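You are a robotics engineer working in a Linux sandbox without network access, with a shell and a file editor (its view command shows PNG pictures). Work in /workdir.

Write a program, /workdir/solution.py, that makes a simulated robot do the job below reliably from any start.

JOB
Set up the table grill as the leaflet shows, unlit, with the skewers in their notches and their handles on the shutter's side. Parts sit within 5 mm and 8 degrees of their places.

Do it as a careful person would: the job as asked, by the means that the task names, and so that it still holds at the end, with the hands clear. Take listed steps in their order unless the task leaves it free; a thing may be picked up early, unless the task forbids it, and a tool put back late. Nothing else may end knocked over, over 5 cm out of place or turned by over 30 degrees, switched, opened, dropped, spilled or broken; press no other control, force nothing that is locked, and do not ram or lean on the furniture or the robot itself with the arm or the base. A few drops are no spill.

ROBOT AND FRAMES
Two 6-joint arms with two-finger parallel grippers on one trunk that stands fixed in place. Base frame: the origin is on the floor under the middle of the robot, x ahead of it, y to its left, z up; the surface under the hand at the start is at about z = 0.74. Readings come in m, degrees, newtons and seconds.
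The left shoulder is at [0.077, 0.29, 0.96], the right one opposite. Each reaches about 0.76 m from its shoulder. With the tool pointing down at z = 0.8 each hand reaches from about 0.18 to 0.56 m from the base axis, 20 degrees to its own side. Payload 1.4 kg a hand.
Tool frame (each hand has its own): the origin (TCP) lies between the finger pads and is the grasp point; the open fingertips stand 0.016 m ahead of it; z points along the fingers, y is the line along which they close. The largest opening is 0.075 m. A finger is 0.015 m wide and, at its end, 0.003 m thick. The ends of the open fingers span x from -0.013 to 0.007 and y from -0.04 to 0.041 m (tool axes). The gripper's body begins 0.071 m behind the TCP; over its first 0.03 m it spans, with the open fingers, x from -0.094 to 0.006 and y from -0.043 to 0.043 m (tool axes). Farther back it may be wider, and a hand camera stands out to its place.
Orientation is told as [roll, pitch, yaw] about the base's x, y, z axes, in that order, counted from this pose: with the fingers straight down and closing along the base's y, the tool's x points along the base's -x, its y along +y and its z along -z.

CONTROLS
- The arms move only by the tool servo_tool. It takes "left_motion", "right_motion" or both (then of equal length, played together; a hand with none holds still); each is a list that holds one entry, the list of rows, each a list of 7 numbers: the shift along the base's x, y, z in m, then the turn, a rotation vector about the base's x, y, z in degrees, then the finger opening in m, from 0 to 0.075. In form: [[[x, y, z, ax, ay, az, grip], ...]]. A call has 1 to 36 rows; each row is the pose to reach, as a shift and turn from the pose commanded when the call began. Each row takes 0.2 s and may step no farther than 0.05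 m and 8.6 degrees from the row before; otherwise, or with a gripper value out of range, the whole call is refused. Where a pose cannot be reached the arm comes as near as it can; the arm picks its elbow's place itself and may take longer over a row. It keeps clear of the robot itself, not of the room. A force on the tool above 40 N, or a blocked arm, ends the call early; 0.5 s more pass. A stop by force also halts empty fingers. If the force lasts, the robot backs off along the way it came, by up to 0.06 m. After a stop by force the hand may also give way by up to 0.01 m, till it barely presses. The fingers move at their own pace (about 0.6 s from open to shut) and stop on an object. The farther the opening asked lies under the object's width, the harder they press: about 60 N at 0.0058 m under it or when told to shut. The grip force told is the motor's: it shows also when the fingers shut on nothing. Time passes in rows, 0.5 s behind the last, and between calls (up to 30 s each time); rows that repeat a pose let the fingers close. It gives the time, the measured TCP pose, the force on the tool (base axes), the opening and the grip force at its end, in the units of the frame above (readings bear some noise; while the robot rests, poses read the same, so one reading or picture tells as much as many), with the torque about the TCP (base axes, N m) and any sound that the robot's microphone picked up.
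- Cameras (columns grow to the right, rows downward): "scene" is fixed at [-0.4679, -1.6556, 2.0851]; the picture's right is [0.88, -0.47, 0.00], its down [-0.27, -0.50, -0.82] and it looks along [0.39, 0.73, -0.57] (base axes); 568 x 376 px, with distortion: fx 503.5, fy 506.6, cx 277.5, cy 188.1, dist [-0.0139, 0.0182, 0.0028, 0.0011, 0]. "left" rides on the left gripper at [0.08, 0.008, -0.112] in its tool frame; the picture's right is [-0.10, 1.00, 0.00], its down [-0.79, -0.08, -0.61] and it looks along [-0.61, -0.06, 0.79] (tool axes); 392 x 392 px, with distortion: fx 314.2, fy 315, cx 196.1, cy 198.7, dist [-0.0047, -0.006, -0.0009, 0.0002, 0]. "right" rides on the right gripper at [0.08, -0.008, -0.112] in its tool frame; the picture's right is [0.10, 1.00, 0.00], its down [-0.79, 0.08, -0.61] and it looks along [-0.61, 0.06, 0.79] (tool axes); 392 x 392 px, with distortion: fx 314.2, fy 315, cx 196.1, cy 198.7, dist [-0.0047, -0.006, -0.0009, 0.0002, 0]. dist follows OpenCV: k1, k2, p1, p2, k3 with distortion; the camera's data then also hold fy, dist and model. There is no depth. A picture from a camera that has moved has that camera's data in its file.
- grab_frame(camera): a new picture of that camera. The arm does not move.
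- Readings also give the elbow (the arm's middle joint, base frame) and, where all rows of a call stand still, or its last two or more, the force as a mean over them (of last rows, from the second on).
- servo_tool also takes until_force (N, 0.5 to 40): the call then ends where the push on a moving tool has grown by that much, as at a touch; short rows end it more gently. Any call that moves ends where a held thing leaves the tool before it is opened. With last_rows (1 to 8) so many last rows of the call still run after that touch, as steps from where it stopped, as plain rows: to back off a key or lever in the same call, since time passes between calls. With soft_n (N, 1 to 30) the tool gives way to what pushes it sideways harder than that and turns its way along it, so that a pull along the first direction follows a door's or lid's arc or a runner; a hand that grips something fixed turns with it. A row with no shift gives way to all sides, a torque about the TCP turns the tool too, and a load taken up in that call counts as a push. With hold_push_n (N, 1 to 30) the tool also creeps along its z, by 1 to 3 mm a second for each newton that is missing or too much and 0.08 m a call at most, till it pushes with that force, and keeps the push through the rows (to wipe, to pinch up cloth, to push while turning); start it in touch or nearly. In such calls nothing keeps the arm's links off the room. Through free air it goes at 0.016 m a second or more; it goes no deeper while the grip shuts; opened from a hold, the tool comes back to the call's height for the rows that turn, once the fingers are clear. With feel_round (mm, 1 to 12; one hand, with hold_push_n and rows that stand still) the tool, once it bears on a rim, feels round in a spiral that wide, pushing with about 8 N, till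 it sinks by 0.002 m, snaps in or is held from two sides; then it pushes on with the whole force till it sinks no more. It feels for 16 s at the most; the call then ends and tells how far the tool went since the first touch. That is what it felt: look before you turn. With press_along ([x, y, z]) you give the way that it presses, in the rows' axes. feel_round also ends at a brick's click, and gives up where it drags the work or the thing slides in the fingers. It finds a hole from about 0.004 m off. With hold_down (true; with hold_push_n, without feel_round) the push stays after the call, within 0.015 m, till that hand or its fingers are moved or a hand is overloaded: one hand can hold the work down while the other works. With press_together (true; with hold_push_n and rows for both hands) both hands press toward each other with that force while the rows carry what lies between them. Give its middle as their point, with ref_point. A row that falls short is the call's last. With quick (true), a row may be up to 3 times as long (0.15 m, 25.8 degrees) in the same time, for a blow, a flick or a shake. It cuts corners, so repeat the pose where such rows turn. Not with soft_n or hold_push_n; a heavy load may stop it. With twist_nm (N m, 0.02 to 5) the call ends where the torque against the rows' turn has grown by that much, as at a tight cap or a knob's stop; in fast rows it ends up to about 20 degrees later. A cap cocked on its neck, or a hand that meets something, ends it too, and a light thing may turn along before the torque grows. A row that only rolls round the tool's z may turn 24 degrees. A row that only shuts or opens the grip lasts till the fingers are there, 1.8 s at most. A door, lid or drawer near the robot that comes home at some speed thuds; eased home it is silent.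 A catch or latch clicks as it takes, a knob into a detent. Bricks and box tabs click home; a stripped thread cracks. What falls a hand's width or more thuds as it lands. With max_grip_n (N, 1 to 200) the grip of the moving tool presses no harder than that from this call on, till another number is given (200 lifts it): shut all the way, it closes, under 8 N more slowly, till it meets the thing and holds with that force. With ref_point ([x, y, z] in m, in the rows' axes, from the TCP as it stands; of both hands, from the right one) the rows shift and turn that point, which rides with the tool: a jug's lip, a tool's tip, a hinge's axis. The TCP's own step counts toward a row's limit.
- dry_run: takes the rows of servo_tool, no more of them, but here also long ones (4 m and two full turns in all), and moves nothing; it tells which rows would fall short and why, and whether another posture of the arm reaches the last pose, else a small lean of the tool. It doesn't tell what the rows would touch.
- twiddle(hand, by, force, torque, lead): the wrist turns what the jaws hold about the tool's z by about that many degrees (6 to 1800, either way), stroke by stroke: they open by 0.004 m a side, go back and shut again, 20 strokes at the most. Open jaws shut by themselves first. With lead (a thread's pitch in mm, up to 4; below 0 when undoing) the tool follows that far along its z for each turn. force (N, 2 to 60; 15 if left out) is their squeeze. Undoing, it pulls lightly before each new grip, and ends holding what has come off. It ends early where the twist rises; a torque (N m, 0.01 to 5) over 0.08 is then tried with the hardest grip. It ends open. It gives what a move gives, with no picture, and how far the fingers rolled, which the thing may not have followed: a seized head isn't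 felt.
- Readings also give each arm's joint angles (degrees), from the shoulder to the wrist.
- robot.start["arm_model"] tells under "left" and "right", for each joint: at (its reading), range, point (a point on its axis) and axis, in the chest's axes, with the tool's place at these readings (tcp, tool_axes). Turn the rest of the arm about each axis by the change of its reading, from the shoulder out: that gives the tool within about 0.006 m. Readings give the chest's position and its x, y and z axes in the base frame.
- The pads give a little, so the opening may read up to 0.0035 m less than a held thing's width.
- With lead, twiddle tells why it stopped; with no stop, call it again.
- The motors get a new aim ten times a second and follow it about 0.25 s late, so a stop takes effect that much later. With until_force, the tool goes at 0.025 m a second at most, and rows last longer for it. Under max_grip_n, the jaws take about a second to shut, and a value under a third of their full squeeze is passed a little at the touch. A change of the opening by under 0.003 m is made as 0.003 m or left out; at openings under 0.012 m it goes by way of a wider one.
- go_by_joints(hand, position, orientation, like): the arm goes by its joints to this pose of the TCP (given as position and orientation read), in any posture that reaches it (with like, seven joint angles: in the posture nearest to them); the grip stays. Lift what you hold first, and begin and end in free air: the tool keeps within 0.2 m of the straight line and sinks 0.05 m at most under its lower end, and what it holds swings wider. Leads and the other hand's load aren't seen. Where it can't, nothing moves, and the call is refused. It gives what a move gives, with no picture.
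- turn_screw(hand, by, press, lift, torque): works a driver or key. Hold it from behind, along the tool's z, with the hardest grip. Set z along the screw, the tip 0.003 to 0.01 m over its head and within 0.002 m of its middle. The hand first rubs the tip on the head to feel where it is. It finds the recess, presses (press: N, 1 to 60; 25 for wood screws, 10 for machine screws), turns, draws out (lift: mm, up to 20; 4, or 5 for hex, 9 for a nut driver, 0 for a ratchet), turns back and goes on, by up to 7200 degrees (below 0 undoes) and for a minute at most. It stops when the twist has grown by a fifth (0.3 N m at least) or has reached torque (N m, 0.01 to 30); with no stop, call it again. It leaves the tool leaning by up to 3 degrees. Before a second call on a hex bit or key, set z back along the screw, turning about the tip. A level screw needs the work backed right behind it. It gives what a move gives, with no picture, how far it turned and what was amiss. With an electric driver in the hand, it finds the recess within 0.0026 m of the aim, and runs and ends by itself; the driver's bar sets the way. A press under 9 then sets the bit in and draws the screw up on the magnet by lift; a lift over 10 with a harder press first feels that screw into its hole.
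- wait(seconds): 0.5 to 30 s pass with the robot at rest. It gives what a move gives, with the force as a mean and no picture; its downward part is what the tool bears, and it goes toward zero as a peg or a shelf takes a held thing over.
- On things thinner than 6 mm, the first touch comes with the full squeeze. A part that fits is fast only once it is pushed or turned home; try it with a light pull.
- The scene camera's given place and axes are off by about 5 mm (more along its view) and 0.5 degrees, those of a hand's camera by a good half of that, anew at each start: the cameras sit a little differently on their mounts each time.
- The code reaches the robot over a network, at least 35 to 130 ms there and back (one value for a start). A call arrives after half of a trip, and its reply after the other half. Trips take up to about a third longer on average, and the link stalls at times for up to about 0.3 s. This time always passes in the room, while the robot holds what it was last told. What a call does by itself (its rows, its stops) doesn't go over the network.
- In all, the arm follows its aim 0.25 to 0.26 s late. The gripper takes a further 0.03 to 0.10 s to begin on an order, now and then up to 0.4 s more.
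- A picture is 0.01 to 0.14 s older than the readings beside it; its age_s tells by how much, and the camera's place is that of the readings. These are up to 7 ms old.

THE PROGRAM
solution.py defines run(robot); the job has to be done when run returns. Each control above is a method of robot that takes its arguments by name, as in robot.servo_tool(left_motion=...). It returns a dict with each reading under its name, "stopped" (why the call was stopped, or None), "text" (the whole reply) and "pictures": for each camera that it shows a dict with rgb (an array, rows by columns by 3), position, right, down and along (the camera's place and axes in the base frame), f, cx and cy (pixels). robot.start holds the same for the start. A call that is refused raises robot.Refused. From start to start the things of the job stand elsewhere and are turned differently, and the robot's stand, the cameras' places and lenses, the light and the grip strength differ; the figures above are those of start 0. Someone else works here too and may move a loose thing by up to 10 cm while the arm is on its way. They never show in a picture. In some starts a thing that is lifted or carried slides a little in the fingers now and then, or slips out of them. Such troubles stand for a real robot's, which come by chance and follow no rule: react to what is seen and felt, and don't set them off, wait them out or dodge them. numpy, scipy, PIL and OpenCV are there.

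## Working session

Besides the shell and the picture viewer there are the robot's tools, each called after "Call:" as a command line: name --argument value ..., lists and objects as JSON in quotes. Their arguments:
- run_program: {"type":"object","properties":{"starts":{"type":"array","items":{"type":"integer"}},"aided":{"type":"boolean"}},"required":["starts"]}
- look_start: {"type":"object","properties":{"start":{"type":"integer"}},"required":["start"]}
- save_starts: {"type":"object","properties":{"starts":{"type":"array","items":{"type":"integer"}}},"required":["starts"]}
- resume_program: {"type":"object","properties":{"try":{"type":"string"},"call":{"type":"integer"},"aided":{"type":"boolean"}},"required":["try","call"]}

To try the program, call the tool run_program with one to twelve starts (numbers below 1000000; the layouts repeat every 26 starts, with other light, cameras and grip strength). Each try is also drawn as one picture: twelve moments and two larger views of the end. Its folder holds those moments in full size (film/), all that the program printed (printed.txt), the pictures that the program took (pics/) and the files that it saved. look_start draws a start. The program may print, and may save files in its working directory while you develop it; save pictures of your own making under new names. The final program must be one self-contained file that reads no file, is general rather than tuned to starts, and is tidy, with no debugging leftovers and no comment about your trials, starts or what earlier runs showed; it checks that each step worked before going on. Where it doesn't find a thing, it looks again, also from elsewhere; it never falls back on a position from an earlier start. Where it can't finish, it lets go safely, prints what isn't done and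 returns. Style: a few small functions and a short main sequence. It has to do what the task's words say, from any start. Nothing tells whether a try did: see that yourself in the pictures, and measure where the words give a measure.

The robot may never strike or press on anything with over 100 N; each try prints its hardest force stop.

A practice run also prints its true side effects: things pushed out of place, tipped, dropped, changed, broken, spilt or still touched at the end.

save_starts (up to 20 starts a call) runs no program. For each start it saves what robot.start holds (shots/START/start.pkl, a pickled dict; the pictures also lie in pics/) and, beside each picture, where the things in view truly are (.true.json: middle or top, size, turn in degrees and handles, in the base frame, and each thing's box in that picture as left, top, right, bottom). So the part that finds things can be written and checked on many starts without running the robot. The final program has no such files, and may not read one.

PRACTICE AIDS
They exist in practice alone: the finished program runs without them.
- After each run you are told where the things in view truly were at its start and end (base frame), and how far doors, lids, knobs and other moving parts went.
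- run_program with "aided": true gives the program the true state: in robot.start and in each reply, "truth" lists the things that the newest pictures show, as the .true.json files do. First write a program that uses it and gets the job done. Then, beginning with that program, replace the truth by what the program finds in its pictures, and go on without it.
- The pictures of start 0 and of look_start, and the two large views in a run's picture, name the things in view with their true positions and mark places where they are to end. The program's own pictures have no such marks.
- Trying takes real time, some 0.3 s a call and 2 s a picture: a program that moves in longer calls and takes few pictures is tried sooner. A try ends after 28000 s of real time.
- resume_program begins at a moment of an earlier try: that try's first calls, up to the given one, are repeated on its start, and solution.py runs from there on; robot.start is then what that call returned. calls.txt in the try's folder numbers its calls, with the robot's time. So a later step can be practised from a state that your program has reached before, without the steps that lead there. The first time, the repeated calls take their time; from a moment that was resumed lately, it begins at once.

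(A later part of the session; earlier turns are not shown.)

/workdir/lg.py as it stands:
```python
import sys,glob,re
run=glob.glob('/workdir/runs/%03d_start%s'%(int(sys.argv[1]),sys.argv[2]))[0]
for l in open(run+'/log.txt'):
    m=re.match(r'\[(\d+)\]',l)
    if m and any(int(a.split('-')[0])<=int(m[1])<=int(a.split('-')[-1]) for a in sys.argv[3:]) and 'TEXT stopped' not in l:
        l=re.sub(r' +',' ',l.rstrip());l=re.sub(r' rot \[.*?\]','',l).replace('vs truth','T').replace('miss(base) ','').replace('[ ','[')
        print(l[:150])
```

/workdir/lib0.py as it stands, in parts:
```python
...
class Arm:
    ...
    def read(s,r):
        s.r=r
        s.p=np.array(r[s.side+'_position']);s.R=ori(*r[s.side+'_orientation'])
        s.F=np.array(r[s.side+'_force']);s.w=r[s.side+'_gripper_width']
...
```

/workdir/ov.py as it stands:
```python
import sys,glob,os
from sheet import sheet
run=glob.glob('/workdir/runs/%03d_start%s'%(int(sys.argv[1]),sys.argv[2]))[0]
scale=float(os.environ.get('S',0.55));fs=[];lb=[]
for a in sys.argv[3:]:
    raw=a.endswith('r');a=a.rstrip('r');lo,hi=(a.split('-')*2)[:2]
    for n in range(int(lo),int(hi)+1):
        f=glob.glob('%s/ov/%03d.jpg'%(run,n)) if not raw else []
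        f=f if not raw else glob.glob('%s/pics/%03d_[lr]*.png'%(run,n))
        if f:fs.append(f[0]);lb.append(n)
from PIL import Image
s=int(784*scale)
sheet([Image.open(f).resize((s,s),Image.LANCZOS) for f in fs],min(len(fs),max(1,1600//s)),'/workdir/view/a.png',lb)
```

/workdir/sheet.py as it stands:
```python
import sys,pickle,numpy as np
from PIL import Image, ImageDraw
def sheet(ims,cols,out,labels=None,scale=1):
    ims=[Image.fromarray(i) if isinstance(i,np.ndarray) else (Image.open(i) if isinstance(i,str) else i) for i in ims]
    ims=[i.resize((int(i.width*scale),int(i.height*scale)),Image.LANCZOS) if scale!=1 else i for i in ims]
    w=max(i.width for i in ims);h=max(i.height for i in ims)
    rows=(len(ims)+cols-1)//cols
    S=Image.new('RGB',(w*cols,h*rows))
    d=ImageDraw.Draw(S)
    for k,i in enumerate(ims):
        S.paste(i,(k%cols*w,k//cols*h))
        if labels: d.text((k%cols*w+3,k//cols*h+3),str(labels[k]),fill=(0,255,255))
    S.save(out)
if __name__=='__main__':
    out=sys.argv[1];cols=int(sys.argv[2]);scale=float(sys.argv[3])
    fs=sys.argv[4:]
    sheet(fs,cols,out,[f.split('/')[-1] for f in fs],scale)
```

Call:
run_program --starts '[33,35,36,41,42,43,44,45,46,47,50,51]' --aided true

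```text
start 33: the program ran to its end; ended at 865 s after 498 calls; force stops 0; side effects: none; picture: runs/019_start33/film.png
truly, at the start (base frame, m): ash pan middle [0.717, -0.212, 0.752], turned -84.0 degrees; fire grate middle [0.325, -0.179, 0.752], turned 91.0 degrees; fire grate middle [0.45, -0.176, 0.752], turned -81.0 degrees; charcoal stick middle [0.291, -0.268, 0.751], turned -6.0 degrees; charcoal stick middle [0.398, -0.293, 0.751], turned -172.0 degrees; charcoal stick middle [0.392, 0.114, 0.751], turned -81.0 degrees; vent shutter middle [0.305, 0.337, 0.766], turned -106.0 degrees; skewer rail middle [0.302, 0.097, 0.752], turned -97.0 degrees; skewer rail middle [0.342, 0.073, 0.752], turned -90.0 degrees; chicken skewer middle [0.397, 0.379, 0.754], turned -7.0 degrees; leek skewer middle [0.539, 0.361, 0.754], turned -7.0 degrees; chicken skewer middle [0.444, 0.373, 0.754], turned -7.0 degrees; leek skewer middle [0.593, 0.337, 0.754], turned -9.0 degrees; chicken skewer middle [0.492, 0.367, 0.754], turned -7.0 degrees; shutter holder middle [0.305, 0.337, 0.748], turned -106.0 degrees; clay table grill middle [0.511, 0.062, 0.79], turned -90.0 degrees
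truly, at the end (base frame, m): fire grate middle [0.518, 0.006, 0.798], turned -90.0 degrees; charcoal stick middle [0.542, 0.006, 0.803], turned -86.0 degrees; charcoal stick middle [0.54, 0.118, 0.803], turned 91.0 degrees; vent shutter middle [0.447, 0.062, 0.779], turned 90.0 degrees; skewer rail middle [0.473, 0.062, 0.839], turned -90.0 degrees; skewer rail middle [0.559, 0.063, 0.839], turned 90.0 degrees; chicken skewer middle [0.496, 0.151, 0.846], turned -90.0 degrees; leek skewer middle [0.5, 0.106, 0.846], turned -90.0 degrees; chicken skewer middle [0.498, 0.062, 0.846], turned -90.0 degrees; leek skewer middle [0.5, 0.019, 0.846], turned -90.0 degrees; chicken skewer middle [0.499, -0.026, 0.846], turned -90.0 degrees; shutter holder middle [0.305, 0.336, 0.748], turned -106.0 degrees; drilled slat middle [0.306, -0.429, 0.75], turned 0.0 degrees; drilled slat middle [0.362, -0.429, 0.75], turned 0.0 degrees; drilled slat middle [0.418, -0.429, 0.75], turned 0.0 degrees; drilled slat middle [0.474, -0.429, 0.75], turned 0.0 degrees
left 0 carries 16
13 seen; char 3.1, char 4.0

start 35: the program ran to its end; ended at 724 s after 362 calls; force stops 0; side effects: none; picture: runs/019_start35/film.png
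truly, at the start (base frame, m): ash pan middle [0.654, -0.219, 0.752], turned 89.0 degrees; fire grate middle [0.322, -0.274, 0.752], turned -98.0 degrees; fire grate middle [0.514, -0.27, 0.752], turned -91.0 degrees; charcoal stick middle [0.346, -0.385, 0.751], turned -13.0 degrees; charcoal stick middle [0.689, -0.384, 0.751], turned 36.0 degrees; charcoal stick middle [0.347, -0.024, 0.751], turned 97.0 degrees; charcoal stick middle [0.386, -0.152, 0.751], turned 77.0 degrees; vent shutter middle [0.29, 0.208, 0.766], turned -98.0 degrees; skewer rail middle [0.295, -0.027, 0.752], turned -90.0 degrees; skewer rail middle [0.263, 0.01, 0.752], turned 90.0 degrees; chicken skewer middle [0.39, 0.225, 0.754], turned 0.0 degrees; leek skewer middle [0.534, 0.225, 0.754], turned 0.0 degrees; chicken skewer middle [0.687, 0.297, 0.75], turned 170.0 degrees; leek skewer middle [0.65, 0.082, 0.75], turned -28.0 degrees; chicken skewer middle [0.486, 0.225, 0.754], turned 0.0 degrees; shutter holder middle [0.29, 0.208, 0.748], turned -98.0 degrees
truly, at the end (base frame, m): ash pan middle [0.517, -0.038, 0.772], turned 90.0 degrees; fire grate middle [0.516, 0.019, 0.798], turned -91.0 degrees; fire grate middle [0.502, -0.252, 0.753], turned 69.0 degrees; charcoal stick middle [0.346, -0.385, 0.751], turned -13.0 degrees; charcoal stick middle [0.689, -0.384, 0.751], turned 36.0 degrees; charcoal stick middle [0.347, -0.024, 0.751], turned 97.0 degrees; charcoal stick middle [0.386, -0.152, 0.751], turned 77.0 degrees; vent shutter middle [0.447, -0.037, 0.779], turned 90.0 degrees; skewer rail middle [0.295, -0.027, 0.752], turned -90.0 degrees; skewer rail middle [0.263, 0.01, 0.752], turned 90.0 degrees; chicken skewer middle [0.39, 0.225, 0.754], turned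 0.0 degrees; leek skewer middle [0.534, 0.225, 0.754], turned 0.0 degrees; chicken skewer middle [0.687, 0.297, 0.75], turned 170.0 degrees; leek skewer middle [0.65, 0.082, 0.75], turned -28.0 degrees; chicken skewer middle [0.486, 0.225, 0.754], turned 0.0 degrees; shutter holder middle [0.288, 0.209, 0.748], turned -98.0 degrees
169 stopped in row 10 (right hand): the held thing left the tool
210 the grate is not where it was
246 the grate is not where it was
280 the grate is not where it was
318 the grate is not where it was
356 the grate is not where it was
left 12 carries 10
15 seen; char 132.7 -13/0, char 160.7 7/0, char 331.0 -54/0, char 331.0 77/0, chic 197.3 -90/0, chic 225.3 -90/0, chic 323.9 80/0, grat 165.9 -21/158, leek 193.7 62/0, leek 239.2 -90/0, rail 198.6, rail 232.4

start 36: the program ran to its end; ended at 924 s after 517 calls; force stops 0; side effects: none; picture: runs/019_start36/film.png
truly, at the start (base frame, m): ash pan middle [0.521, -0.152, 0.752], turned -90.0 degrees; fire grate middle [0.291, -0.122, 0.752], turned -90.0 degrees; fire grate middle [0.419, -0.118, 0.752], turned -91.0 degrees; charcoal stick middle [0.22, -0.237, 0.751], turned -114.0 degrees; charcoal stick middle [0.644, -0.183, 0.751], turned -106.0 degrees; charcoal stick middle [0.599, 0.198, 0.751], turned -31.0 degrees; charcoal stick middle [0.605, 0.086, 0.751], turned -89.0 degrees; vent shutter middle [0.236, 0.284, 0.766], turned -82.0 degrees; skewer rail middle [0.358, 0.094, 0.752], turned -89.0 degrees; skewer rail middle [0.296, 0.081, 0.752], turned -97.0 degrees; chicken skewer middle [0.608, 0.334, 0.75], turned -17.0 degrees; leek skewer middle [0.473, 0.37, 0.754], turned -1.0 degrees; chicken skewer middle [0.377, 0.372, 0.754],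 turned -1.0 degrees; leek skewer middle [0.521, 0.369, 0.754], turned -1.0 degrees; chicken skewer middle [0.425, 0.371, 0.754], turned -1.0 degrees; drilled slat middle [0.256, -0.379, 0.75], turned 0.0 degrees
truly, at the end (base frame, m): ash pan middle [0.467, 0.114, 0.772], turned -90.0 degrees; fire grate middle [0.467, 0.169, 0.798], turned -90.0 degrees; fire grate middle [0.468, 0.057, 0.798], turned -90.0 degrees; charcoal stick middle [0.444, 0.17, 0.803], turned -90.0 degrees; charcoal stick middle [0.439, 0.054, 0.803], turned -90.0 degrees; charcoal stick middle [0.493, 0.169, 0.803], turned -90.0 degrees; charcoal stick middle [0.487, 0.055, 0.803], turned -85.0 degrees; vent shutter middle [0.396, 0.113, 0.779], turned -90.0 degrees; skewer rail middle [0.424, 0.113, 0.839], turned -90.0 degrees; skewer rail middle [0.509, 0.112, 0.839], turned -90.0 degrees; chicken skewer middle [0.45, 0.024, 0.846], turned -90.0 degrees; leek skewer middle [0.449, 0.157, 0.846], turned -90.0 degrees; chicken skewer middle [0.449, 0.2, 0.846], turned -89.0 degrees; leek skewer middle [0.45, 0.068, 0.846], turned -90.0 degrees; chicken skewer middle [0.448, 0.112, 0.846], turned -90.0 degrees; shutter holder middle [0.236, 0.284, 0.748], turned -82.0 degrees
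left 0 carries 18
15 seen; char 2.8 5/0, char 4.1, char 4.2

start 41: the program ran to its end; ended at 307 s after 156 calls; force stops 0; side effects: gr coal1 is still touched; picture: runs/019_start41/film.png
truly, at the start (base frame, m): ash pan middle [0.6, -0.317, 0.752], turned 100.0 degrees; fire grate middle [0.33, -0.264, 0.752], turned -95.0 degrees; fire grate middle [0.469, -0.25, 0.752], turned -77.0 degrees; charcoal stick middle [0.321, -0.377, 0.751], turned 1.0 degrees; charcoal stick middle [0.461, -0.385, 0.751], turned 0.0 degrees; charcoal stick middle [0.406, -0.1, 0.751], turned -89.0 degrees; vent shutter middle [0.287, 0.147, 0.766], turned -87.0 degrees; skewer rail middle [0.301, -0.057, 0.752], turned -93.0 degrees; skewer rail middle [0.357, -0.016, 0.752], turned -85.0 degrees; chicken skewer middle [0.382, 0.252, 0.754], turned -1.0 degrees; leek skewer middle [0.655, 0.15, 0.75], turned 9.0 degrees; chicken skewer middle [0.43, 0.251, 0.754], turned -1.0 degrees; leek skewer middle [0.568, 0.291, 0.754], turned 177.0 degrees; chicken skewer middle [0.478, 0.25, 0.754], turned -1.0 degrees; shutter holder middle [0.287, 0.147, 0.748], turned -87.0 degrees; clay table grill middle [0.511, -0.037, 0.79], turned -90.0 degrees
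truly, at the end (base frame, m): fire grate middle [0.517, 0.018, 0.798], turned -90.0 degrees; fire grate middle [0.517, -0.094, 0.798], turned -90.0 degrees; charcoal stick middle [0.321, -0.377, 0.751], turned 1.0 degrees; charcoal stick middle [0.222, -0.299, 1.086], turned -1.0 degrees; charcoal stick middle [0.406, -0.1, 0.751], turned -89.0 degrees; vent shutter middle [0.447, -0.038, 0.779], turned -90.0 degrees; skewer rail middle [0.301, -0.057, 0.752], turned -93.0 degrees; skewer rail middle [0.357, -0.016, 0.752], turned -85.0 degrees; chicken skewer middle [0.382, 0.252, 0.754], turned -1.0 degrees; leek skewer middle [0.655, 0.15, 0.75], turned 9.0 degrees; chicken skewer middle [0.43, 0.251, 0.754], turned -1.0 degrees; leek skewer middle [0.568, 0.291, 0.754], turned 177.0 degrees; chicken skewer middle [0.478, 0.25, 0.754], turned -1.0 degrees; shutter holder middle [0.287, 0.147, 0.748], turned -87.0 degrees; drilled slat middle [0.306, -0.529, 0.75], turned 0.0 degrees; skewer platter middle [0.478, 0.249, 0.744], turned -91.0 degrees
150 no way to handle the charcoal
left 11 carries 5
15 seen; char 100.6, char 112.4, char 335.5 -89/0, char 442.2 89/31, chic 220.2 89/0, chic 230.6 89/0, chic 249.9 89/0, leek 232.8 -81/0, leek 306.6 87/0, rail 145.8 5/0, rail 193.1

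start 42: the program ran to its end; ended at 432 s after 215 calls; force stops 0; side effects: none; picture: runs/019_start42/film.png
truly, at the start (base frame, m): ash pan middle [0.72, -0.291, 0.752], turned -87.0 degrees; fire grate middle [0.438, -0.254, 0.752], turned -84.0 degrees; fire grate middle [0.557, -0.24, 0.752], turned -89.0 degrees; charcoal stick middle [0.447, -0.356, 0.751], turned 160.0 degrees; charcoal stick middle [0.606, -0.394, 0.751], turned 20.0 degrees; charcoal stick middle [0.751, 0.072, 0.751], turned 142.0 degrees; charcoal stick middle [0.494, -0.11, 0.751], turned -102.0 degrees; vent shutter middle [0.402, 0.227, 0.766], turned -109.0 degrees; skewer rail middle [0.393, 0.024, 0.752], turned -92.0 degrees; skewer rail middle [0.449, -0.024, 0.752], turned -89.0 degrees; chicken skewer middle [0.484, 0.227, 0.754], turned 2.0 degrees; leek skewer middle [0.654, 0.261, 0.754], turned 3.0 degrees; chicken skewer middle [0.532, 0.229, 0.754], turned 2.0 degrees; leek skewer middle [0.789, 0.241, 0.75], turned 16.0 degrees; chicken skewer middle [0.58, 0.231, 0.754], turned 2.0 degrees; shutter holder middle [0.402, 0.227, 0.748], turned -109.0 degrees
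truly, at the end (base frame, m): fire grate middle [0.616, -0.093, 0.798], turned -90.0 degrees; fire grate middle [0.617, 0.021, 0.798], turned -90.0 degrees; charcoal stick middle [0.644, 0.015, 0.803], turned 102.0 degrees; charcoal stick middle [0.606, -0.394, 0.751], turned 20.0 degrees; charcoal stick middle [0.751, 0.072, 0.751], turned 142.0 degrees; charcoal stick middle [0.501, -0.015, 0.751], turned -103.0 degrees; vent shutter middle [0.547, -0.037, 0.779], turned 90.0 degrees; skewer rail middle [0.393, 0.024, 0.752], turned -92.0 degrees; skewer rail middle [0.449, -0.024, 0.752], turned -89.0 degrees; chicken skewer middle [0.484, 0.227, 0.754], turned 2.0 degrees; leek skewer middle [0.654, 0.261, 0.754], turned 3.0 degrees; chicken skewer middle [0.532, 0.229, 0.754], turned 2.0 degrees; leek skewer middle [0.789, 0.241, 0.75], turned 16.0 degrees; chicken skewer middle [0.58, 0.231, 0.754], turned 2.0 degrees; shutter holder middle [0.402, 0.227, 0.748], turned -110.0 degrees
145 the charcoal is not where it was
209 no way to handle the charcoal
left 11 carries 7
15 seen; char 110.1 -13/0, char 134.3 52/0, char 305.7 -70/0, char 6.4 12/0, chic 203.0 -88/0, chic 211.1 -88/0, chic 229.3 -88/0, leek 275.8 -87/0, leek 316.7 -74/0, rail 151.4, rail 208.4

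start 43: the program ran to its end; ended at 967 s after 560 calls; force stops 0; side effects: gr skewer3 is still touched; picture: runs/019_start43/film.png
truly, at the start (base frame, m): ash pan middle [0.593, -0.237, 0.752], turned -84.0 degrees; fire grate middle [0.265, -0.207, 0.752], turned -86.0 degrees; fire grate middle [0.411, -0.199, 0.752], turned -85.0 degrees; charcoal stick middle [0.312, -0.324, 0.751], turned -145.0 degrees; charcoal stick middle [0.458, -0.317, 0.751], turned -162.0 degrees; charcoal stick middle [0.356, 0.107, 0.751], turned 84.0 degrees; charcoal stick middle [0.597, -0.049, 0.751], turned 73.0 degrees; vent shutter middle [0.256, 0.31, 0.766], turned -93.0 degrees; skewer rail middle [0.246, 0.047, 0.752], turned 83.0 degrees; skewer rail middle [0.303, 0.01, 0.752], turned -95.0 degrees; chicken skewer middle [0.338, 0.28, 0.754], turned -1.0 degrees; leek skewer middle [0.482, 0.278, 0.754], turned -1.0 degrees; chicken skewer middle [0.386, 0.279, 0.754], turned -1.0 degrees; leek skewer middle [0.707, 0.312, 0.75], turned -6.0 degrees; chicken skewer middle [0.523, 0.255, 0.754], turned 180.0 degrees; clay table grill middle [0.461, 0.013, 0.79], turned -90.0 degrees
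truly, at the end (base frame, m): fire grate middle [0.468, 0.067, 0.798], turned -90.0 degrees; fire grate middle [0.468, -0.045, 0.798], turned -90.0 degrees; charcoal stick middle [0.444, 0.07, 0.803], turned -86.0 degrees; charcoal stick middle [0.491, -0.046, 0.803], turned -91.0 degrees; charcoal stick middle [0.491, 0.07, 0.803], turned 89.0 degrees; charcoal stick middle [0.441, -0.043, 0.803], turned 90.0 degrees; vent shutter middle [0.396, 0.012, 0.779], turned 89.0 degrees; skewer rail middle [0.51, 0.008, 0.839], turned 90.0 degrees; skewer rail middle [0.424, 0.01, 0.839], turned -90.0 degrees; chicken skewer middle [0.448, 0.098, 0.846], turned -92.0 degrees; leek skewer middle [0.45, 0.054, 0.846], turned -91.0 degrees; chicken skewer middle [0.386, 0.279, 0.754], turned -1.0 degrees; leek skewer middle [0.24, 0.297, 1.098], turned -89.0 degrees; chicken skewer middle [0.447, 0.01, 0.846], turned -91.0 degrees; shutter holder middle [0.256, 0.31, 0.748], turned -93.0 degrees; drilled slat middle [0.256, -0.479, 0.75], turned 0.0 degrees
120 stopped in row 5 (right hand): the held thing left the tool;
158 the grate is not where it was
551 the leek does not go into its place
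555 no way to handle the leek
left 2 carries 17
15 seen; chic 211.1 89/0, chic 3.2, leek 406.7, rail 4.1

start 44: the program ran to its end; ended at 468 s after 236 calls; force stops 0; side effects: gr coal2 is still touched; picture: runs/019_start44/film.png
truly, at the start (base frame, m): ash pan middle [0.698, -0.272, 0.752], turned -96.0 degrees; fire grate middle [0.365, -0.191, 0.752], turned 91.0 degrees; fire grate middle [0.496, -0.23, 0.752], turned -82.0 degrees; charcoal stick middle [0.383, -0.327, 0.751], turned -63.0 degrees; charcoal stick middle [0.523, -0.348, 0.751], turned 147.0 degrees; charcoal stick middle [0.459, 0.088, 0.751], turned -90.0 degrees; charcoal stick middle [0.443, -0.022, 0.751], turned 108.0 degrees; vent shutter middle [0.358, 0.284, 0.766], turned -128.0 degrees; skewer rail middle [0.344, 0.049, 0.752], turned -95.0 degrees; skewer rail middle [0.396, 0.013, 0.752], turned -90.0 degrees; chicken skewer middle [0.505, 0.288, 0.754], turned 22.0 degrees; leek skewer middle [0.639, 0.341, 0.754], turned 22.0 degrees; chicken skewer middle [0.549, 0.306, 0.754], turned 22.0 degrees; chicken skewer middle [0.594, 0.324, 0.754], turned 22.0 degrees; shutter holder middle [0.358, 0.284, 0.748], turned -128.0 degrees; clay table grill middle [0.56, 0.013, 0.79], turned -90.0 degrees
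truly, at the end (base frame, m): fire grate middle [0.565, 0.07, 0.798], turned 90.0 degrees; fire grate middle [0.567, -0.046, 0.798], turned -90.0 degrees; charcoal stick middle [0.596, -0.046, 0.803], turned 92.0 degrees; charcoal stick middle [0.523, -0.348, 0.751], turned 147.0 degrees; charcoal stick middle [0.248, 0.298, 1.095], turned -8.0 degrees; charcoal stick middle [0.591, 0.066, 0.803], turned 90.0 degrees; vent shutter middle [0.497, 0.012, 0.779], turned 90.0 degrees; skewer rail middle [0.344, 0.049, 0.752], turned -95.0 degrees; skewer rail middle [0.396, 0.013, 0.752], turned -90.0 degrees; chicken skewer middle [0.505, 0.288, 0.754], turned 22.0 degrees; leek skewer middle [0.639, 0.341, 0.754], turned 22.0 degrees; chicken skewer middle [0.549, 0.306, 0.754], turned 22.0 degrees; leek skewer middle [0.683, 0.359, 0.754], turned 22.0 degrees; chicken skewer middle [0.594, 0.324, 0.754], turned 22.0 degrees; shutter holder middle [0.358, 0.284, 0.748], turned -128.0 degrees; drilled slat middle [0.356, -0.479, 0.75], turned 0.0 degrees
231 no way to handle the charcoal
left 9 carries 7
15 seen; char 3.2, char 310.0 57/0, char 474.1 82/36, char 6.8, chic 213.1 -68/0, chic 224.7 -68/0, chic 245.3 -68/0, leek 311.7 -68/0, leek 342.8 -68/0, rail 154.1, rail 202.5 -5/0

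start 45: the program ran to its end; ended at 714 s after 395 calls; force stops 0; side effects: gr skewer1 is still touched; picture: runs/019_start45/film.png
truly, at the start (base frame, m): ash pan middle [0.569, -0.151, 0.752], turned 91.0 degrees; fire grate middle [0.281, -0.107, 0.752], turned -98.0 degrees; fire grate middle [0.46, -0.099, 0.752], turned -88.0 degrees; charcoal stick middle [0.299, -0.228, 0.751], turned 135.0 degrees; charcoal stick middle [0.42, -0.222, 0.751], turned -28.0 degrees; charcoal stick middle [0.333, 0.202, 0.751], turned -87.0 degrees; charcoal stick middle [0.356, 0.022, 0.751], turned -84.0 degrees; vent shutter middle [0.252, 0.405, 0.766], turned -87.0 degrees; skewer rail middle [0.234, 0.175, 0.752], turned 78.0 degrees; skewer rail middle [0.296, 0.112, 0.752], turned -90.0 degrees; chicken skewer middle [0.342, 0.412, 0.754], turned -3.0 degrees; chicken skewer middle [0.39, 0.41, 0.754], turned -3.0 degrees; leek skewer middle [0.475, 0.427, 0.754], turned -159.0 degrees; chicken skewer middle [0.615, 0.352, 0.75], turned -180.0 degrees; clay table grill middle [0.461, 0.113, 0.79], turned -90.0 degrees; drilled slat middle [0.312, -0.379, 0.75], turned 0.0 degrees
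truly, at the end (base frame, m): fire grate middle [0.468, 0.169, 0.798], turned 90.0 degrees; fire grate middle [0.468, 0.056, 0.798], turned -90.0 degrees; charcoal stick middle [0.444, 0.058, 0.803], turned 91.0 degrees; charcoal stick middle [0.491, 0.168, 0.803], turned -89.0 degrees; charcoal stick middle [0.494, 0.06, 0.803], turned 90.0 degrees; vent shutter middle [0.397, 0.112, 0.779], turned -90.0 degrees; skewer rail middle [0.424, 0.111, 0.839], turned -90.0 degrees; skewer rail middle [0.51, 0.111, 0.839], turned -90.0 degrees; chicken skewer middle [0.447, 0.2, 0.846], turned -91.0 degrees; leek skewer middle [0.267, 0.299, 1.098], turned 91.0 degrees; chicken skewer middle [0.449, 0.112, 0.846], turned -92.0 degrees; leek skewer middle [0.451, 0.155, 0.846], turned -90.0 degrees; chicken skewer middle [0.615, 0.352, 0.75], turned -180.0 degrees; drilled slat middle [0.256, -0.379, 0.75], turned 0.0 degrees; drilled slat middle [0.312, -0.379, 0.75], turned 0.0 degrees; shutter holder middle [0.252, 0.405, 0.748], turned -88.0 degrees
386 no way to look at the grill
390 no way to handle the leek
left 2 carries 14
15 seen; char 5.0, chic 243.8 -90/0, leek 341.9

start 46: the program ran to its end; ended at 798 s after 438 calls; force stops 0; side effects: gr rail1 is still touched; picture: runs/019_start46/film.png
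truly, at the start (base frame, m): ash pan middle [0.591, -0.315, 0.752], turned 101.0 degrees; fire grate middle [0.278, -0.232, 0.752], turned -1.0 degrees; fire grate middle [0.433, -0.255, 0.752], turned -26.0 degrees; charcoal stick middle [0.27, -0.348, 0.751], turned -177.0 degrees; charcoal stick middle [0.407, -0.388, 0.751], turned 10.0 degrees; charcoal stick middle [0.353, 0.045, 0.751], turned -93.0 degrees; charcoal stick middle [0.343, -0.082, 0.751], turned -107.0 degrees; vent shutter middle [0.244, 0.185, 0.766], turned -101.0 degrees; skewer rail middle [0.254, -0.036, 0.752], turned -88.0 degrees; skewer rail middle [0.296, -0.037, 0.752], turned -90.0 degrees; chicken skewer middle [0.328, 0.212, 0.754], turned -1.0 degrees; leek skewer middle [0.472, 0.209, 0.754], turned -1.0 degrees; chicken skewer middle [0.376, 0.211, 0.754], turned -1.0 degrees; leek skewer middle [0.631, 0.233, 0.75], turned 0.0 degrees; chicken skewer middle [0.424, 0.21, 0.754], turned -1.0 degrees; shutter holder middle [0.244, 0.185, 0.748], turned -101.0 degrees
truly, at the end (base frame, m): ash pan middle [0.467, -0.037, 0.772], turned -90.0 degrees; fire grate middle [0.468, -0.094, 0.798], turned 90.0 degrees; fire grate middle [0.467, 0.018, 0.798], turned 90.0 degrees; charcoal stick middle [0.443, -0.094, 0.803], turned -91.0 degrees; charcoal stick middle [0.49, -0.094, 0.803], turned 91.0 degrees; charcoal stick middle [0.444, 0.02, 0.803], turned -90.0 degrees; charcoal stick middle [0.491, 0.019, 0.803], turned -92.0 degrees; vent shutter middle [0.397, -0.037, 0.779], turned 90.0 degrees; skewer rail middle [0.254, -0.036, 0.752], turned -88.0 degrees; skewer rail middle [0.267, -0.299, 1.087], turned -179.0 degrees; leek skewer middle [0.472, 0.209, 0.754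], turned -1.0 degrees; chicken skewer middle [0.376, 0.211, 0.754], turned -1.0 degrees; leek skewer middle [0.631, 0.233, 0.75], turned 0.0 degrees; chicken skewer middle [0.424, 0.21, 0.754], turned -1.0 degrees; shutter holder middle [0.244, 0.185, 0.748], turned -101.0 degrees; skewer platter middle [0.424, 0.209, 0.744], turned -91.0 degrees
93 the grate is not where it was
335 the rail does not go into its place
428 the rail does not go into its place
432 no way to handle the rail
left 7 carries 11
15 seen; chic 185.5 89/0, chic 198.7 89/0, chic 221.7 89/0, leek 223.1 89/0, leek 305.4 -90/0, rail 190.3, rail 393.5 -89/11

start 47: the program ran to its end; ended at 1071 s after 613 calls; force stops 0; side effects: none; picture: runs/019_start47/film.png
truly, at the start (base frame, m): ash pan middle [0.532, -0.2, 0.752], turned -85.0 degrees; fire grate middle [0.3, -0.145, 0.752], turned 95.0 degrees; fire grate middle [0.423, -0.172, 0.752], turned -90.0 degrees; charcoal stick middle [0.278, -0.263, 0.751], turned 171.0 degrees; charcoal stick middle [0.409, -0.264, 0.751], turned 11.0 degrees; charcoal stick middle [0.354, 0.159, 0.751], turned -87.0 degrees; charcoal stick middle [0.342, -0.01, 0.751], turned -85.0 degrees; vent shutter middle [0.269, 0.299, 0.766], turned -87.0 degrees; skewer rail middle [0.221, 0.282, 0.752], turned 88.0 degrees; skewer rail middle [0.296, 0.088, 0.752], turned -94.0 degrees; chicken skewer middle [0.347, 0.344, 0.754], turned -2.0 degrees; leek skewer middle [0.454, 0.317, 0.754], turned 3.0 degrees; chicken skewer middle [0.395, 0.342, 0.754], turned -2.0 degrees; leek skewer middle [0.539, 0.336, 0.754], turned -2.0 degrees; chicken skewer middle [0.671, 0.393, 0.75], turned 168.0 degrees; shutter holder middle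 [0.269, 0.299, 0.748], turned -87.0 degrees
truly, at the end (base frame, m): ash pan middle [0.465, 0.064, 0.772], turned -90.0 degrees; fire grate middle [0.467, 0.12, 0.798], turned 90.0 degrees; fire grate middle [0.467, 0.007, 0.798], turned -90.0 degrees; charcoal stick middle [0.443, 0.006, 0.804], turned 89.0 degrees; charcoal stick middle [0.494, 0.005, 0.803], turned 91.0 degrees; charcoal stick middle [0.441, 0.119, 0.803], turned -91.0 degrees; charcoal stick middle [0.491, 0.118, 0.803], turned 92.0 degrees; vent shutter middle [0.397, 0.062, 0.779], turned -90.0 degrees; skewer rail middle [0.424, 0.06, 0.839], turned -90.0 degrees; skewer rail middle [0.509, 0.063, 0.839], turned 90.0 degrees; chicken skewer middle [0.451, 0.149, 0.846], turned -88.0 degrees; leek skewer middle [0.45, 0.105, 0.846], turned -89.0 degrees; chicken skewer middle [0.449, 0.061, 0.846], turned -89.0 degrees; leek skewer middle [0.451, 0.017, 0.846], turned -89.0 degrees; chicken skewer middle [0.449, -0.028, 0.846], turned -88.0 degrees; shutter holder middle [0.265, 0.299, 0.748], turned -86.0 degrees
125 stopped in row 5 (right hand): the held thing left the tool;
279 stopped in row 5 (right hand): the held thing left the tool;
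left 0 carries 19
15 seen; char 1.6 -1/103, char 4.5, rail 3.1

start 50: the program ran to its end; ended at 422 s after 231 calls; force stops 0; side effects: none; picture: runs/019_start50/film.png
truly, at the start (base frame, m): ash pan middle [0.644, -0.298, 0.752], turned 109.0 degrees; fire grate middle [0.358, -0.259, 0.752], turned -89.0 degrees; fire grate middle [0.507, -0.24, 0.752], turned -89.0 degrees; charcoal stick middle [0.334, -0.374, 0.751], turned -147.0 degrees; charcoal stick middle [0.499, -0.378, 0.751], turned 14.0 degrees; charcoal stick middle [0.653, -0.116, 0.751], turned -42.0 degrees; charcoal stick middle [0.409, -0.063, 0.751], turned -92.0 degrees; vent shutter middle [0.285, 0.136, 0.766], turned -94.0 degrees; skewer rail middle [0.297, -0.056, 0.752], turned -79.0 degrees; skewer rail middle [0.367, -0.055, 0.752], turned -89.0 degrees; chicken skewer middle [0.395, 0.27, 0.754], turned -12.0 degrees; leek skewer middle [0.52, 0.274, 0.754], turned 174.0 degrees; chicken skewer middle [0.443, 0.26, 0.754], turned -12.0 degrees; leek skewer middle [0.6, 0.265, 0.754], turned 0.0 degrees; chicken skewer middle [0.68, 0.194, 0.75], turned 1.0 degrees; shutter holder middle [0.285, 0.136, 0.748], turned -94.0 degrees
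truly, at the end (base frame, m): fire grate middle [0.515, -0.093, 0.798], turned -90.0 degrees; fire grate middle [0.518, 0.02, 0.798], turned -90.0 degrees; charcoal stick middle [0.544, 0.018, 0.803], turned 94.0 degrees; charcoal stick middle [0.54, -0.094, 0.803], turned -92.0 degrees; charcoal stick middle [0.653, -0.116, 0.751], turned -42.0 degrees; charcoal stick middle [0.494, 0.016, 0.803], turned -88.0 degrees; vent shutter middle [0.446, -0.038, 0.779], turned -90.0 degrees; skewer rail middle [0.297, -0.056, 0.752], turned -79.0 degrees; skewer rail middle [0.367, -0.055, 0.752], turned -89.0 degrees; chicken skewer middle [0.395, 0.27, 0.754], turned -12.0 degrees; leek skewer middle [0.52, 0.274, 0.754], turned 174.0 degrees; chicken skewer middle [0.443, 0.26, 0.754], turned -12.0 degrees; leek skewer middle [0.6, 0.265, 0.754], turned 0.0 degrees; chicken skewer middle [0.68, 0.194, 0.75], turned 1.0 degrees; shutter holder middle [0.285, 0.136, 0.748], turned -94.0 degrees; drilled slat middle [0.306, -0.529, 0.75], turned 0.0 degrees
226 no way to handle the charcoal
left 8 carries 8
15 seen; char 126.3 48/0, char 4.1, chic 236.2 78/0, chic 250.1 -89/0, chic 260.4 78/0, leek 284.1 84/0, leek 292.7 -90/0, rail 138.3, rail 197.4 11/0

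start 51: the program ran to its end; ended at 190 s after 98 calls; force stops 0; side effects: none; picture: runs/019_start51/film.png
truly, at the start (base frame, m): ash pan middle [0.523, -0.204, 0.752], turned -89.0 degrees; fire grate middle [0.279, -0.176, 0.752], turned -86.0 degrees; fire grate middle [0.402, -0.173, 0.752], turned -90.0 degrees; charcoal stick middle [0.298, -0.285, 0.751], turned 7.0 degrees; charcoal stick middle [0.403, -0.28, 0.751], turned -5.0 degrees; charcoal stick middle [0.345, 0.131, 0.751], turned -78.0 degrees; charcoal stick middle [0.359, 0.007, 0.751], turned -90.0 degrees; vent shutter middle [0.26, 0.332, 0.766], turned -86.0 degrees; skewer rail middle [0.291, 0.065, 0.752], turned -86.0 degrees; chicken skewer middle [0.332, 0.329, 0.754], turned 0.0 degrees; leek skewer middle [0.643, 0.352, 0.75], turned 13.0 degrees; chicken skewer middle [0.38, 0.329, 0.754], turned 0.0 degrees; leek skewer middle [0.524, 0.33, 0.754], turned 0.0 degrees; chicken skewer middle [0.428, 0.33, 0.754], turned 0.0 degrees; clay table grill middle [0.46, 0.063, 0.79], turned -90.0 degrees; skewer platter middle [0.428, 0.329, 0.744], turned -90.0 degrees
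truly, at the end (base frame, m): ash pan middle [0.523, -0.204, 0.752], turned -89.0 degrees; fire grate middle [0.402, -0.173, 0.752], turned -90.0 degrees; charcoal stick middle [0.298, -0.285, 0.751], turned 7.0 degrees; charcoal stick middle [0.403, -0.28, 0.751], turned -5.0 degrees; charcoal stick middle [0.345, 0.131, 0.751], turned -78.0 degrees; charcoal stick middle [0.359, 0.007, 0.751], turned -90.0 degrees; vent shutter middle [0.397, 0.062, 0.779], turned -90.0 degrees; skewer rail middle [0.291, 0.065, 0.752], turned -86.0 degrees; leek skewer middle [0.643, 0.352, 0.75], turned 13.0 degrees; chicken skewer middle [0.38, 0.329, 0.754], turned 0.0 degrees; leek skewer middle [0.524, 0.33, 0.754], turned 0.0 degrees; chicken skewer middle [0.428, 0.33, 0.754], turned 0.0 degrees; drilled slat middle [0.256, -0.429, 0.75], turned 0.0 degrees; drilled slat middle [0.312, -0.429, 0.75], turned 0.0 degrees; drilled slat middle [0.368, -0.429, 0.75], turned 0.0 degrees; skewer platter middle [0.428, 0.329, 0.744], turned -90.0 degrees
62 the pan is not where it was
92 no way to handle the pan
left 14 carries 3
12 seen; char 110.6 12/0, char 294.2 85/0, char 329.6 -83/0, char 97.8, chic 202.3 -90/0, chic 211.8 -90/0, grat 196.3, leek 252.8 -90/0, leek 327.3 -77/0, pan 273.9, rail 157.4
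```

```bash
cd /workdir; echo 41; python lg.py 19 41 138-150; echo 44; python lg.py 19 44 205-231 | grep -v " move "
```

```text
41
[138] go r [31.9 51.9 51.7 62. 16.9 -25.2] miss [-0. 1. -2.7 2. -0.4 -0.1] 0.1s
[139] loc r grill 0.87*/0.86 296 moved (-0.9 -1.0 -0.3|-0.1 -0.1 0.2) T [-0.2 0.2 -0. ]
[139] inspect grate 0.76 (-1.5 1.5 0.5|0.0 -0.1 -0.0)
[139] inspected grate 0.76/0.78/0.77 err [-0.8 -0.1 0.5] tilt 0 TRUE [1. 1.6 0. ] yaw 0 tilt 0
[139] PLACED grate (-1.5 1.5 0.5|0.0 -0.2 -0.0) True
[139] CHECKPOINT 11 cpu 48 wall 397
[139] cheapest 3.9 9.3s
[139] cheapest 3.9 0.0s
[140] grip 40.0 -> 40.0
[141] go r [-9. 63.2 45.6 76.6 0.8 -14. ] miss [0.1 0.7 -1.4 0.8 0.5 -0.6] 0.2s
[142] loc r charcoal 1.00 54 moved (-1.7 -0.1 -0.1|-0.0 0.0 -3.1) T [-0.4 -2.9 0.7] tilt 0
[143] move [-1.4 0.7 0.4] F [2. -0.1 0.8]
[144] loc r charcoal 0.98 59 moved (0.8 -1.7 -0.2|0.0 0.0 -0.3) T [1.1 -2.3 0.6] tilt 0
[145] move [0.6 0.6 0.9] F [-1. 0. 0.8]
[146] move [0.1 0.6 -1.5] F [2. 0. -0.1]
[147] grip 0.0 -> 21.3
[148] move [1.9 -0.2 0.2] F [-3.4 0.6 -0.9]
[148] cheapest 1.6 0.1s
[149] go r [28.5 51.8 49.6 61. -1.3 110.7] miss [0. -0.5 0.7 0. 0.1 -0.4] 0.9s
[150] loc r charcoal 0.98 49 moved (3.3 -0.2 0.2|0.4 1.4 0.6) T [0.2 1.1 -5. ] tilt 16
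[150] loc r grill 0.83*/0.83 275 moved (-0.2 -0.5 -0.4|-0.2 0.0 -0.1) T [-0. 0.4 -0. ]
[150] TROUBLE in cheapest : no way to handle the charcoal
[150] FAILED no way to handle the charcoal
44
[205] go r [30.6 54.9 50.8 43.7 -7.8 -58.8] miss [-0.1 -0.6 1.2 -0.4 0.4 -0.2] 0.2s
[207] loc r charcoal 1.00 42 moved (-0.4 -0.1 0.0|-0.0 0.4 0.4) T [-3.3 0.5 -2. ] tilt 20
[207] loc r grill 0.92 141 moved (-0.2 -0.1 -0.1|-0.1 0.1 -0.0) T [-8.1 -2.8 -0. ]
[211] loc r charcoal 0.97 37 moved (0.0 -0.1 0.2|0.0 -0.2 -0.0) T [-3. 0.6 -2. ] tilt 19
[211] loc r grill 0.91 93 moved (-0.3 0.4 -0.0|0.1 0.0 -0.1) T [-8.1 -2.8 -0. ]
[211] bottom charcoal [0.3 -0. -0.3] top -0.1
[211] before release TRUE [3. 0. 6.2] yaw 1 tilt 19
[212] grip 32.8 -> 33.3
[213] opened TRUE [3. 6. 0.2] yaw 2 tilt 0
[214] grip 32.8 -> 33.3
[216] grip 75.0 -> 74.7
[217] go r [34.6 58.8 42.8 56.5 16.3 -71.3] miss [-0.2 -0.6 0.6 -0.4 -0.6 0.3] 0.1s
[218] loc r grill 0.89*/0.89 331 moved (-1.3 -1.5 -0.3|-0.2 -0.1 0.2) T [-8.1 -2.8 -0. ]
[218] inspect charcoal 0.88 (-0.9 -0.9 0.1|1.2 -0.2 -2.2)
[218] inspected charcoal 0.88/0.94 err [-2.1 -4.5 -0.1] tilt 0 TRUE [3. 6. 0.2] yaw 2 tilt 0
[218] PLACED charcoal (0.9 0.9 0.1|0.3 1.9 177.8) True
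[218] CHECKPOINT 9 cpu 103 wall 646
[218] cheapest 6.9 11.5s
[218] cheapest 6.9 0.0s
[219] grip 34.0 -> 33.9
[221] go l [-39.2 51.9 68.5 58.1 -13.1 47.9] miss [-0.2 0.6 -1.1 0.8 0.2 -0.6] 0.3s
[222] loc l charcoal 0.94 67 moved (5.6 3.7 -0.2|0.0 -0.0 2.8) T [-1.9 0.2 0.5] tilt 0
[222] loc l rail 0.81*/0.81 181 moved (-2.2 -0.3 0.8|-0.3 0.2 0.0) T [-0.3 0.5 0.4] tilt 0
[222] loc l rail 0.75*/0.75 147 moved (0.1 0.1 0.1|0.2 -0.1 0.1) T [0. 0.1 0.3] tilt 0
[224] loc l charcoal 0.92 66 moved (0.6 0.3 -0.2|0.0 -0.1 0.2) T [-1.3 0.3 0.5] tilt 0
[227] grip 0.0 -> 23.4
[228] cheapest 7.0 0.1s
[230] go l [-20. 51.6 59.5 54.8 19.6 -108.2] miss [-0.1 -0.2 -0.5 1.1 -0.6 0.5] 2.7s
[231] loc l charcoal 0.89*/0.92 39 moved (-0.2 -0.4 -0.3|1.4 -2.8 -2.0) T [-1. -0.1 -0.1] tilt 21
[231] loc l grill 0.86*/0.88 273 moved (-0.7 -0.2 -0.4|-0.1 0.0 0.2) T [-7.9 -3.7 -0. ]
[231] TROUBLE in cheapest : no way to handle the charcoal
[231] FAILED no way to handle the charcoal
```

```bash
cd /workdir; for s in 33 36 42 43 44 45 46 47 50; do grep -hE "  release|before release|opened|inspected charcoal|bottom charcoal" runs/019_start$s/log.txt | grep -B4 "inspected charcoal" | grep -v '^--' | python -c "
import sys,re
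L=sys.stdin.read().split('\n')
for i in range(0,len(L)-4,5):
    f=lambda l:re.findall(r'-?\d+\.?\d*',l)
    r=f(L[i]);b=f(L[i+2]);o=f(L[i+3]);n=re.sub(' +',' ',L[i+4].split('charcoal')[1]).replace('[ ','[').replace('tilt 0 TRUE','T')
    print($s,r[0],'lean',r[4],r[5],r[6],'op',r[7],'| before',*b[1:],'| opened',*o[1:3],'|',n)
"; done
```

```text
33 151 lean -0.0 -0.0 180.0 op 29 | before 1. 1.1 5.2 -1 2 | opened 1. -0.9 |  0.86/0.89 err [0.5 4.1 -0.2] T [1. -0.9 0.2] yaw 0 tilt 0
33 177 lean 0.0 -12.6 179.6 op 29 | before 1. -0.9 5.2 0 9 | opened 1. 1.1 |  0.88/0.92 err [-0.9 0.1 -0.2] T [1. 1.1 0.2] yaw 1 tilt 0
33 203 lean -0.0 12.6 179.6 op 29 | before 2. 1.1 5.2 0 20 | opened 0. -0.9 |  0.97 err [0. 0.3 -0.2] T [0. -0.9 0.2] yaw 3 tilt 0
33 253 lean -4.0 -0.0 -0.0 op 29 | before -3. 0.1 4.2 1 5 | opened -4. 0.1 |  0.87/0.91 err [6.8 1. -0.2] T [-4. 0.1 0.2] yaw 3 tilt 0
36 158 lean 4.0 -0.0 -0.0 op 29 | before -1. -1. 5.2 -1 2 | opened -1. 1. |  0.98 err [1.6 -0.4 -0.2] T [-1. 1. 0.2] yaw 0 tilt 0
36 189 lean -8.0 0.0 -0.0 op 27 | before 1. 3. 12.2 0 15 | opened 2. -2. |  0.92 err [-1.3 1. -0.2] T [2. -2. 0.2] yaw 4 tilt 0
36 214 lean 0.0 12.6 179.6 op 29 | before -1. 1. 3.2 0 11 | opened -1. 2. |  0.93 err [0. -0.4 -0.3] T [-2. 2. 0.2] yaw 0 tilt 0
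36 240 lean -0.0 12.6 179.6 op 29 | before 3. 0. 4.2 0 15 | opened 3. -3. |  0.85/0.85 err [-2.1 -0.2 0. ] T [3. -3. 0.2] yaw 0 tilt 0
42 191 lean 28.0 -0.0 -0.0 op 34 | before 0. -1.9 9.2 0 31 | opened 4. 5.1 |  0.76/0.82/0.83 err [0.9 0.6 0.4] T [4. 5.1 0.2] yaw 12 tilt 0
43 229 lean 0.0 -6.3 179.9 op 29 | before -0. -2. 1.2 -1 2 | opened -0. -1. |  0.85/0.82 err [-0.7 0.8 -0. ] T [-0. -1. 0.2] yaw -1 tilt 0
43 257 lean -0.0 -12.6 179.6 op 33 | before 2. -1. 5.2 0 7 | opened 3. 1. |  0.90/0.91 err [0.1 1.1 0.3] T [3. 1. 0.2] yaw -1 tilt 0
43 287 lean -0.0 -0.0 180.0 op 29 | before -0. -1. 9.2 -1 1 | opened -2. 1. |  0.92/0.97 err [2.3 1.2 -0.2] T [-2. 1. 0.2] yaw 4 tilt 0
43 312 lean 0.0 12.6 179.6 op 29 | before -1. -2. 2.2 0 8 | opened -1. -2. |  0.97 err [-0.2 0.2 -0.2] T [-1. -2. 0.2] yaw 0 tilt 0
44 174 lean 12.0 0.0 -0.0 op 29 | before 3. 2. 2.2 0 13 | opened 3. 1. |  0.78/0.81/0.81 err [-1.3 0. -0. ] T [3. 1. 0.2] yaw 0 tilt 0
44 204 lean 0.0 -31.3 177.3 op 33 | before 3. 0. 6.2 1 19 | opened 3. 6. |  0.88/0.94 err [-2.1 -4.5 -0.1] T [3. 6. 0.2] yaw 2 tilt 0
45 161 lean 4.0 0.0 -0.0 op 29 | before 1. -2. 4.2 0 5 | opened 1. -1. |  0.88/0.89 err [-0.8 0.8 0.2] T [1. -1. 0.2] yaw 0 tilt 0
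45 188 lean 0.0 -6.3 179.9 op 29 | before -2. -1. 3.2 0 12 | opened -3. -1. |  0.89/0.88 err [0.2 -0.4 -0.2] T [-3. -1. 0.2] yaw 0 tilt 0
45 214 lean -4.0 -0.0 -0.0 op 29 | before -1. 0. 5.2 -2 2 | opened -2. 0. |  0.94 err [1.8 -0.2 -0.2] T [-2. 0. 0.2] yaw -2 tilt 0
45 240 lean 0.0 6.3 179.9 op 29 | before -1. 0. 5.2 0 4 | opened -1. 1. |  0.90/0.91 err [-2. 0.6 -0.2] T [-1. 1. 0.2] yaw 1 tilt 0
46 188 lean 0.0 -6.3 179.9 op 29 | before 0. -1. 1.2 0 4 | opened 0. -1. |  0.92/0.88 err [0.1 -0.9 -0.2] T [0. -1. 0.2] yaw -1 tilt 0
46 214 lean 0.0 -12.6 179.6 op 27 | before 1. 0. 1.2 -1 8 | opened 1. 1. |  0.89/0.91 err [-1.4 0.2 -0.5] T [1. 1. 0.2] yaw 0 tilt 0
46 242 lean -0.0 6.3 179.9 op 29 | before 0. 2. 4.2 -1 11 | opened 0. 2. |  1.00 err [0.1 0.2 -0.2] T [0. 2. 0.2] yaw 0 tilt 0
46 268 lean 0.0 6.3 179.9 op 29 | before 1. 1. 5.2 -1 5 | opened 1. 1. |  0.94 err [0.4 -0.7 -0.1] T [1. 1. 0.2] yaw -1 tilt 0
47 196 lean 0.0 -6.3 179.9 op 29 | before 1. 0. 3.2 1 3 | opened 1. -2. |  0.90/0.87 err [-1.3 1.2 -0. ] T [1. -2. 0.2] yaw 2 tilt 0
47 225 lean 0.0 -12.6 179.6 op 29 | before 2. 0. 7.2 1 8 | opened 2. 0. |  0.95 err [-2. -0.1 -0.2] T [2. 0. 0.2] yaw 1 tilt 0
47 251 lean -8.0 0.0 -0.0 op 29 | before -1. -2. 2.2 -1 15 | opened 0. -2. |  0.73/0.74/0.76 err [-0.1 0.8 -0.2] T [0. -2. 0.2] yaw -1 tilt 0
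47 346 lean -4.0 0.0 0.0 op 28 | before 0. 0. 4.2 0 95 | opened 1. 0. |  0.96 err [-1.4 -0.4 -1.1] tilt 103 TRUE [1. 0. 1.2] yaw -1 tilt 103
50 149 lean 8.0 0.0 -0.0 op 29 | before 0. 0.1 7.2 0 7 | opened 0. 2.1 |  0.85/0.92 err [-0.3 -0.1 0.1] T [0. 2.1 0.2] yaw 4 tilt 0
50 176 lean 4.0 -0.0 -0.0 op 29 | before -2. 0.1 5.2 0 5 | opened -0. 0.1 |  0.97 err [-0.8 -0.2 -0.2] T [-0. 0.1 0.2] yaw -2 tilt 0
50 212 lean -0.0 6.3 179.9 op 29 | before -1. 0.1 2.2 0 11 | opened 2. 1.1 |  0.83/0.90/0.93 err [0.4 1.3 -0.2] T [2. 1.1 0.2] yaw 2 tilt 0
```

```bash
cd /workdir; echo 46; python lg.py 19 46 283-335 | grep -E "rail|entry|inside|release|cheapest" | cut -c1-110| head -50
```

```text
46
[285] loc r rail 0.89*/0.89 333 moved (-3.0 -1.2 0.6|-0.3 0.1 -0.0) T [-1.9 -1. 0.5] tilt 0
[285] loc r rail 0.81*/0.80 192 moved (-2.2 -0.4 0.3|-0.0 0.0 0.0) T [-0.7 -1. 0.5] tilt 0
[287] loc r rail 0.88*/0.87 322 moved (0.4 -0.0 -0.1|-0.3 -0.1 -0.0) T [-0.1 -0.8 0.5] tilt 0
[291] cheapest 0.4 0.0s
[293] loc r rail 0.81*/0.80/0.81 161 moved (0.4 -0.0 0.1|-0.7 -0.0 0.0) T [0.2 0.5 1. ] tilt 14
[293] cheapest 0.4 0.0s
[293] release (0.0 0.3 3.4|4.0 0.0 0.0) opening 20
[293] entry (array([-1, -1]), 1)
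[296] loc r rail 0.80*/0.79/0.79 161 moved (-0.1 -0.0 -0.2|-0.1 0.0 -0.0) T [-1.2 -1.1 1.3] tilt 15
[300] inside [-1.1 6.4 5.7] top 5.9
[302] cheapest 0.4 0.0s
[304] loc r rail 0.82*/0.82/0.81 159 moved (-0.1 -0.0 -0.0|-0.1 0.1 0.0) T [-0.9 -0.8 2.2] tilt 18
[304] cheapest 0.4 0.0s
[304] release (0.0 0.3 3.4|4.0 0.0 -0.0) opening 20
[304] entry (array([-1, -1]), 1)
[307] loc r rail 0.78*/0.75/0.74 159 moved (-0.0 -0.0 -0.0|0.0 -0.0 -0.0) T [1. -0.5 0.9] tilt 15
[311] inside [-0.7 6.3 5.7] top 6.2
[313] cheapest 0.4 0.1s
[315] loc r rail 0.66/0.79*/0.79 170 moved (1.7 0.0 -2.0|-0.0 -2.7 -0.0) T [1.8 0.8 2.7] tilt 13
[315] cheapest 0.3 0.0s
[315] release (0.0 0.3 3.4|4.0 -0.0 0.0) opening 20
[315] entry (array([1, -1]), 1)
[318] loc r rail 0.75*/0.75/0.76 168 moved (-0.2 0.0 -0.3|0.0 0.1 -0.0) T [-1.1 -2.3 1.5] tilt 15
[322] inside [0.1 6.3 6.8] top 7.2
[323] cheapest 0.2 0.1s
[325] loc r rail 0.82*/0.79/0.79 169 moved (-0.2 -0.0 -0.2|-0.0 0.0 0.0) T [-0.5 -0.8 2.8] tilt 8
[325] cheapest 0.2 0.0s
[325] release (-0.0 0.3 3.4|4.0 -0.0 0.0) opening 20
[325] entry (array([-1, -1]), 1)
[328] loc r rail 0.79*/0.78/0.77 169 moved (-0.1 -0.0 -0.1|0.0 0.0 -0.0) T [1.3 0.4 1.5] tilt 15
[332] inside [0.6 4.4 3.9] top 4.9
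[334] loc r rail 0.68/0.82*/0.82 164 moved (1.2 -0.0 -0.6|-0.0 -2.9 -0.0) T [2.3 0.9 0.5] tilt 6
[334] bottom rail [1.8 1.5 5.5] top 12.9
[335] FAILED the rail does not go into its place
```

```bash
cd /workdir; python lg.py 19 46 293-301; S=0.5 python ov.py 19 46 293 296 334
```

```text
[293] loc r rail 0.81*/0.80/0.81 161 moved (0.4 -0.0 0.1|-0.7 -0.0 0.0) T [0.2 0.5 1. ] tilt 14
[293] loc r grill 0.94 323 moved (-0.0 0.6 -0.3|-0.1 -0.0 0.0) T [-1.2 3.6 -0. ]
[293] cheapest 0.4 0.0s
[293] release (0.0 0.3 3.4|4.0 0.0 0.0) opening 20
[293] entry (array([-1, -1]), 1)
[294] go r [32.6 42.8 65.1 53.3 -0.2 -57.3] miss [-0.2 0.3 -0.5 1.4 0.2 -0.4] 0.2s
[295] move [-0.3 0.6 -0.8] F [-0.3 -0.5 -2.9]
[296] loc r rail 0.80*/0.79/0.79 161 moved (-0.1 -0.0 -0.2|-0.1 0.0 -0.0) T [-1.2 -1.1 1.3] tilt 15
[296] loc r grill 0.88 167 moved (-0.3 -0.2 0.3|-0.1 0.0 0.0) T [-1.2 3.6 -0. ]
[297] move [-0.6 0.2 -0.2] F [2.4 1.4 -2. ]
[298] move [-0.8 0.7 2. ] F [-2.1 -2.1 -4.1]
[300] move [5.4 1.2 5.7] F [-5. -3. 2.3]
[300] inside [-1.1 6.4 5.7] top 5.9
[301] move [2.7 0.1 8.7] F [-6.4 -2.4 7.4]
```

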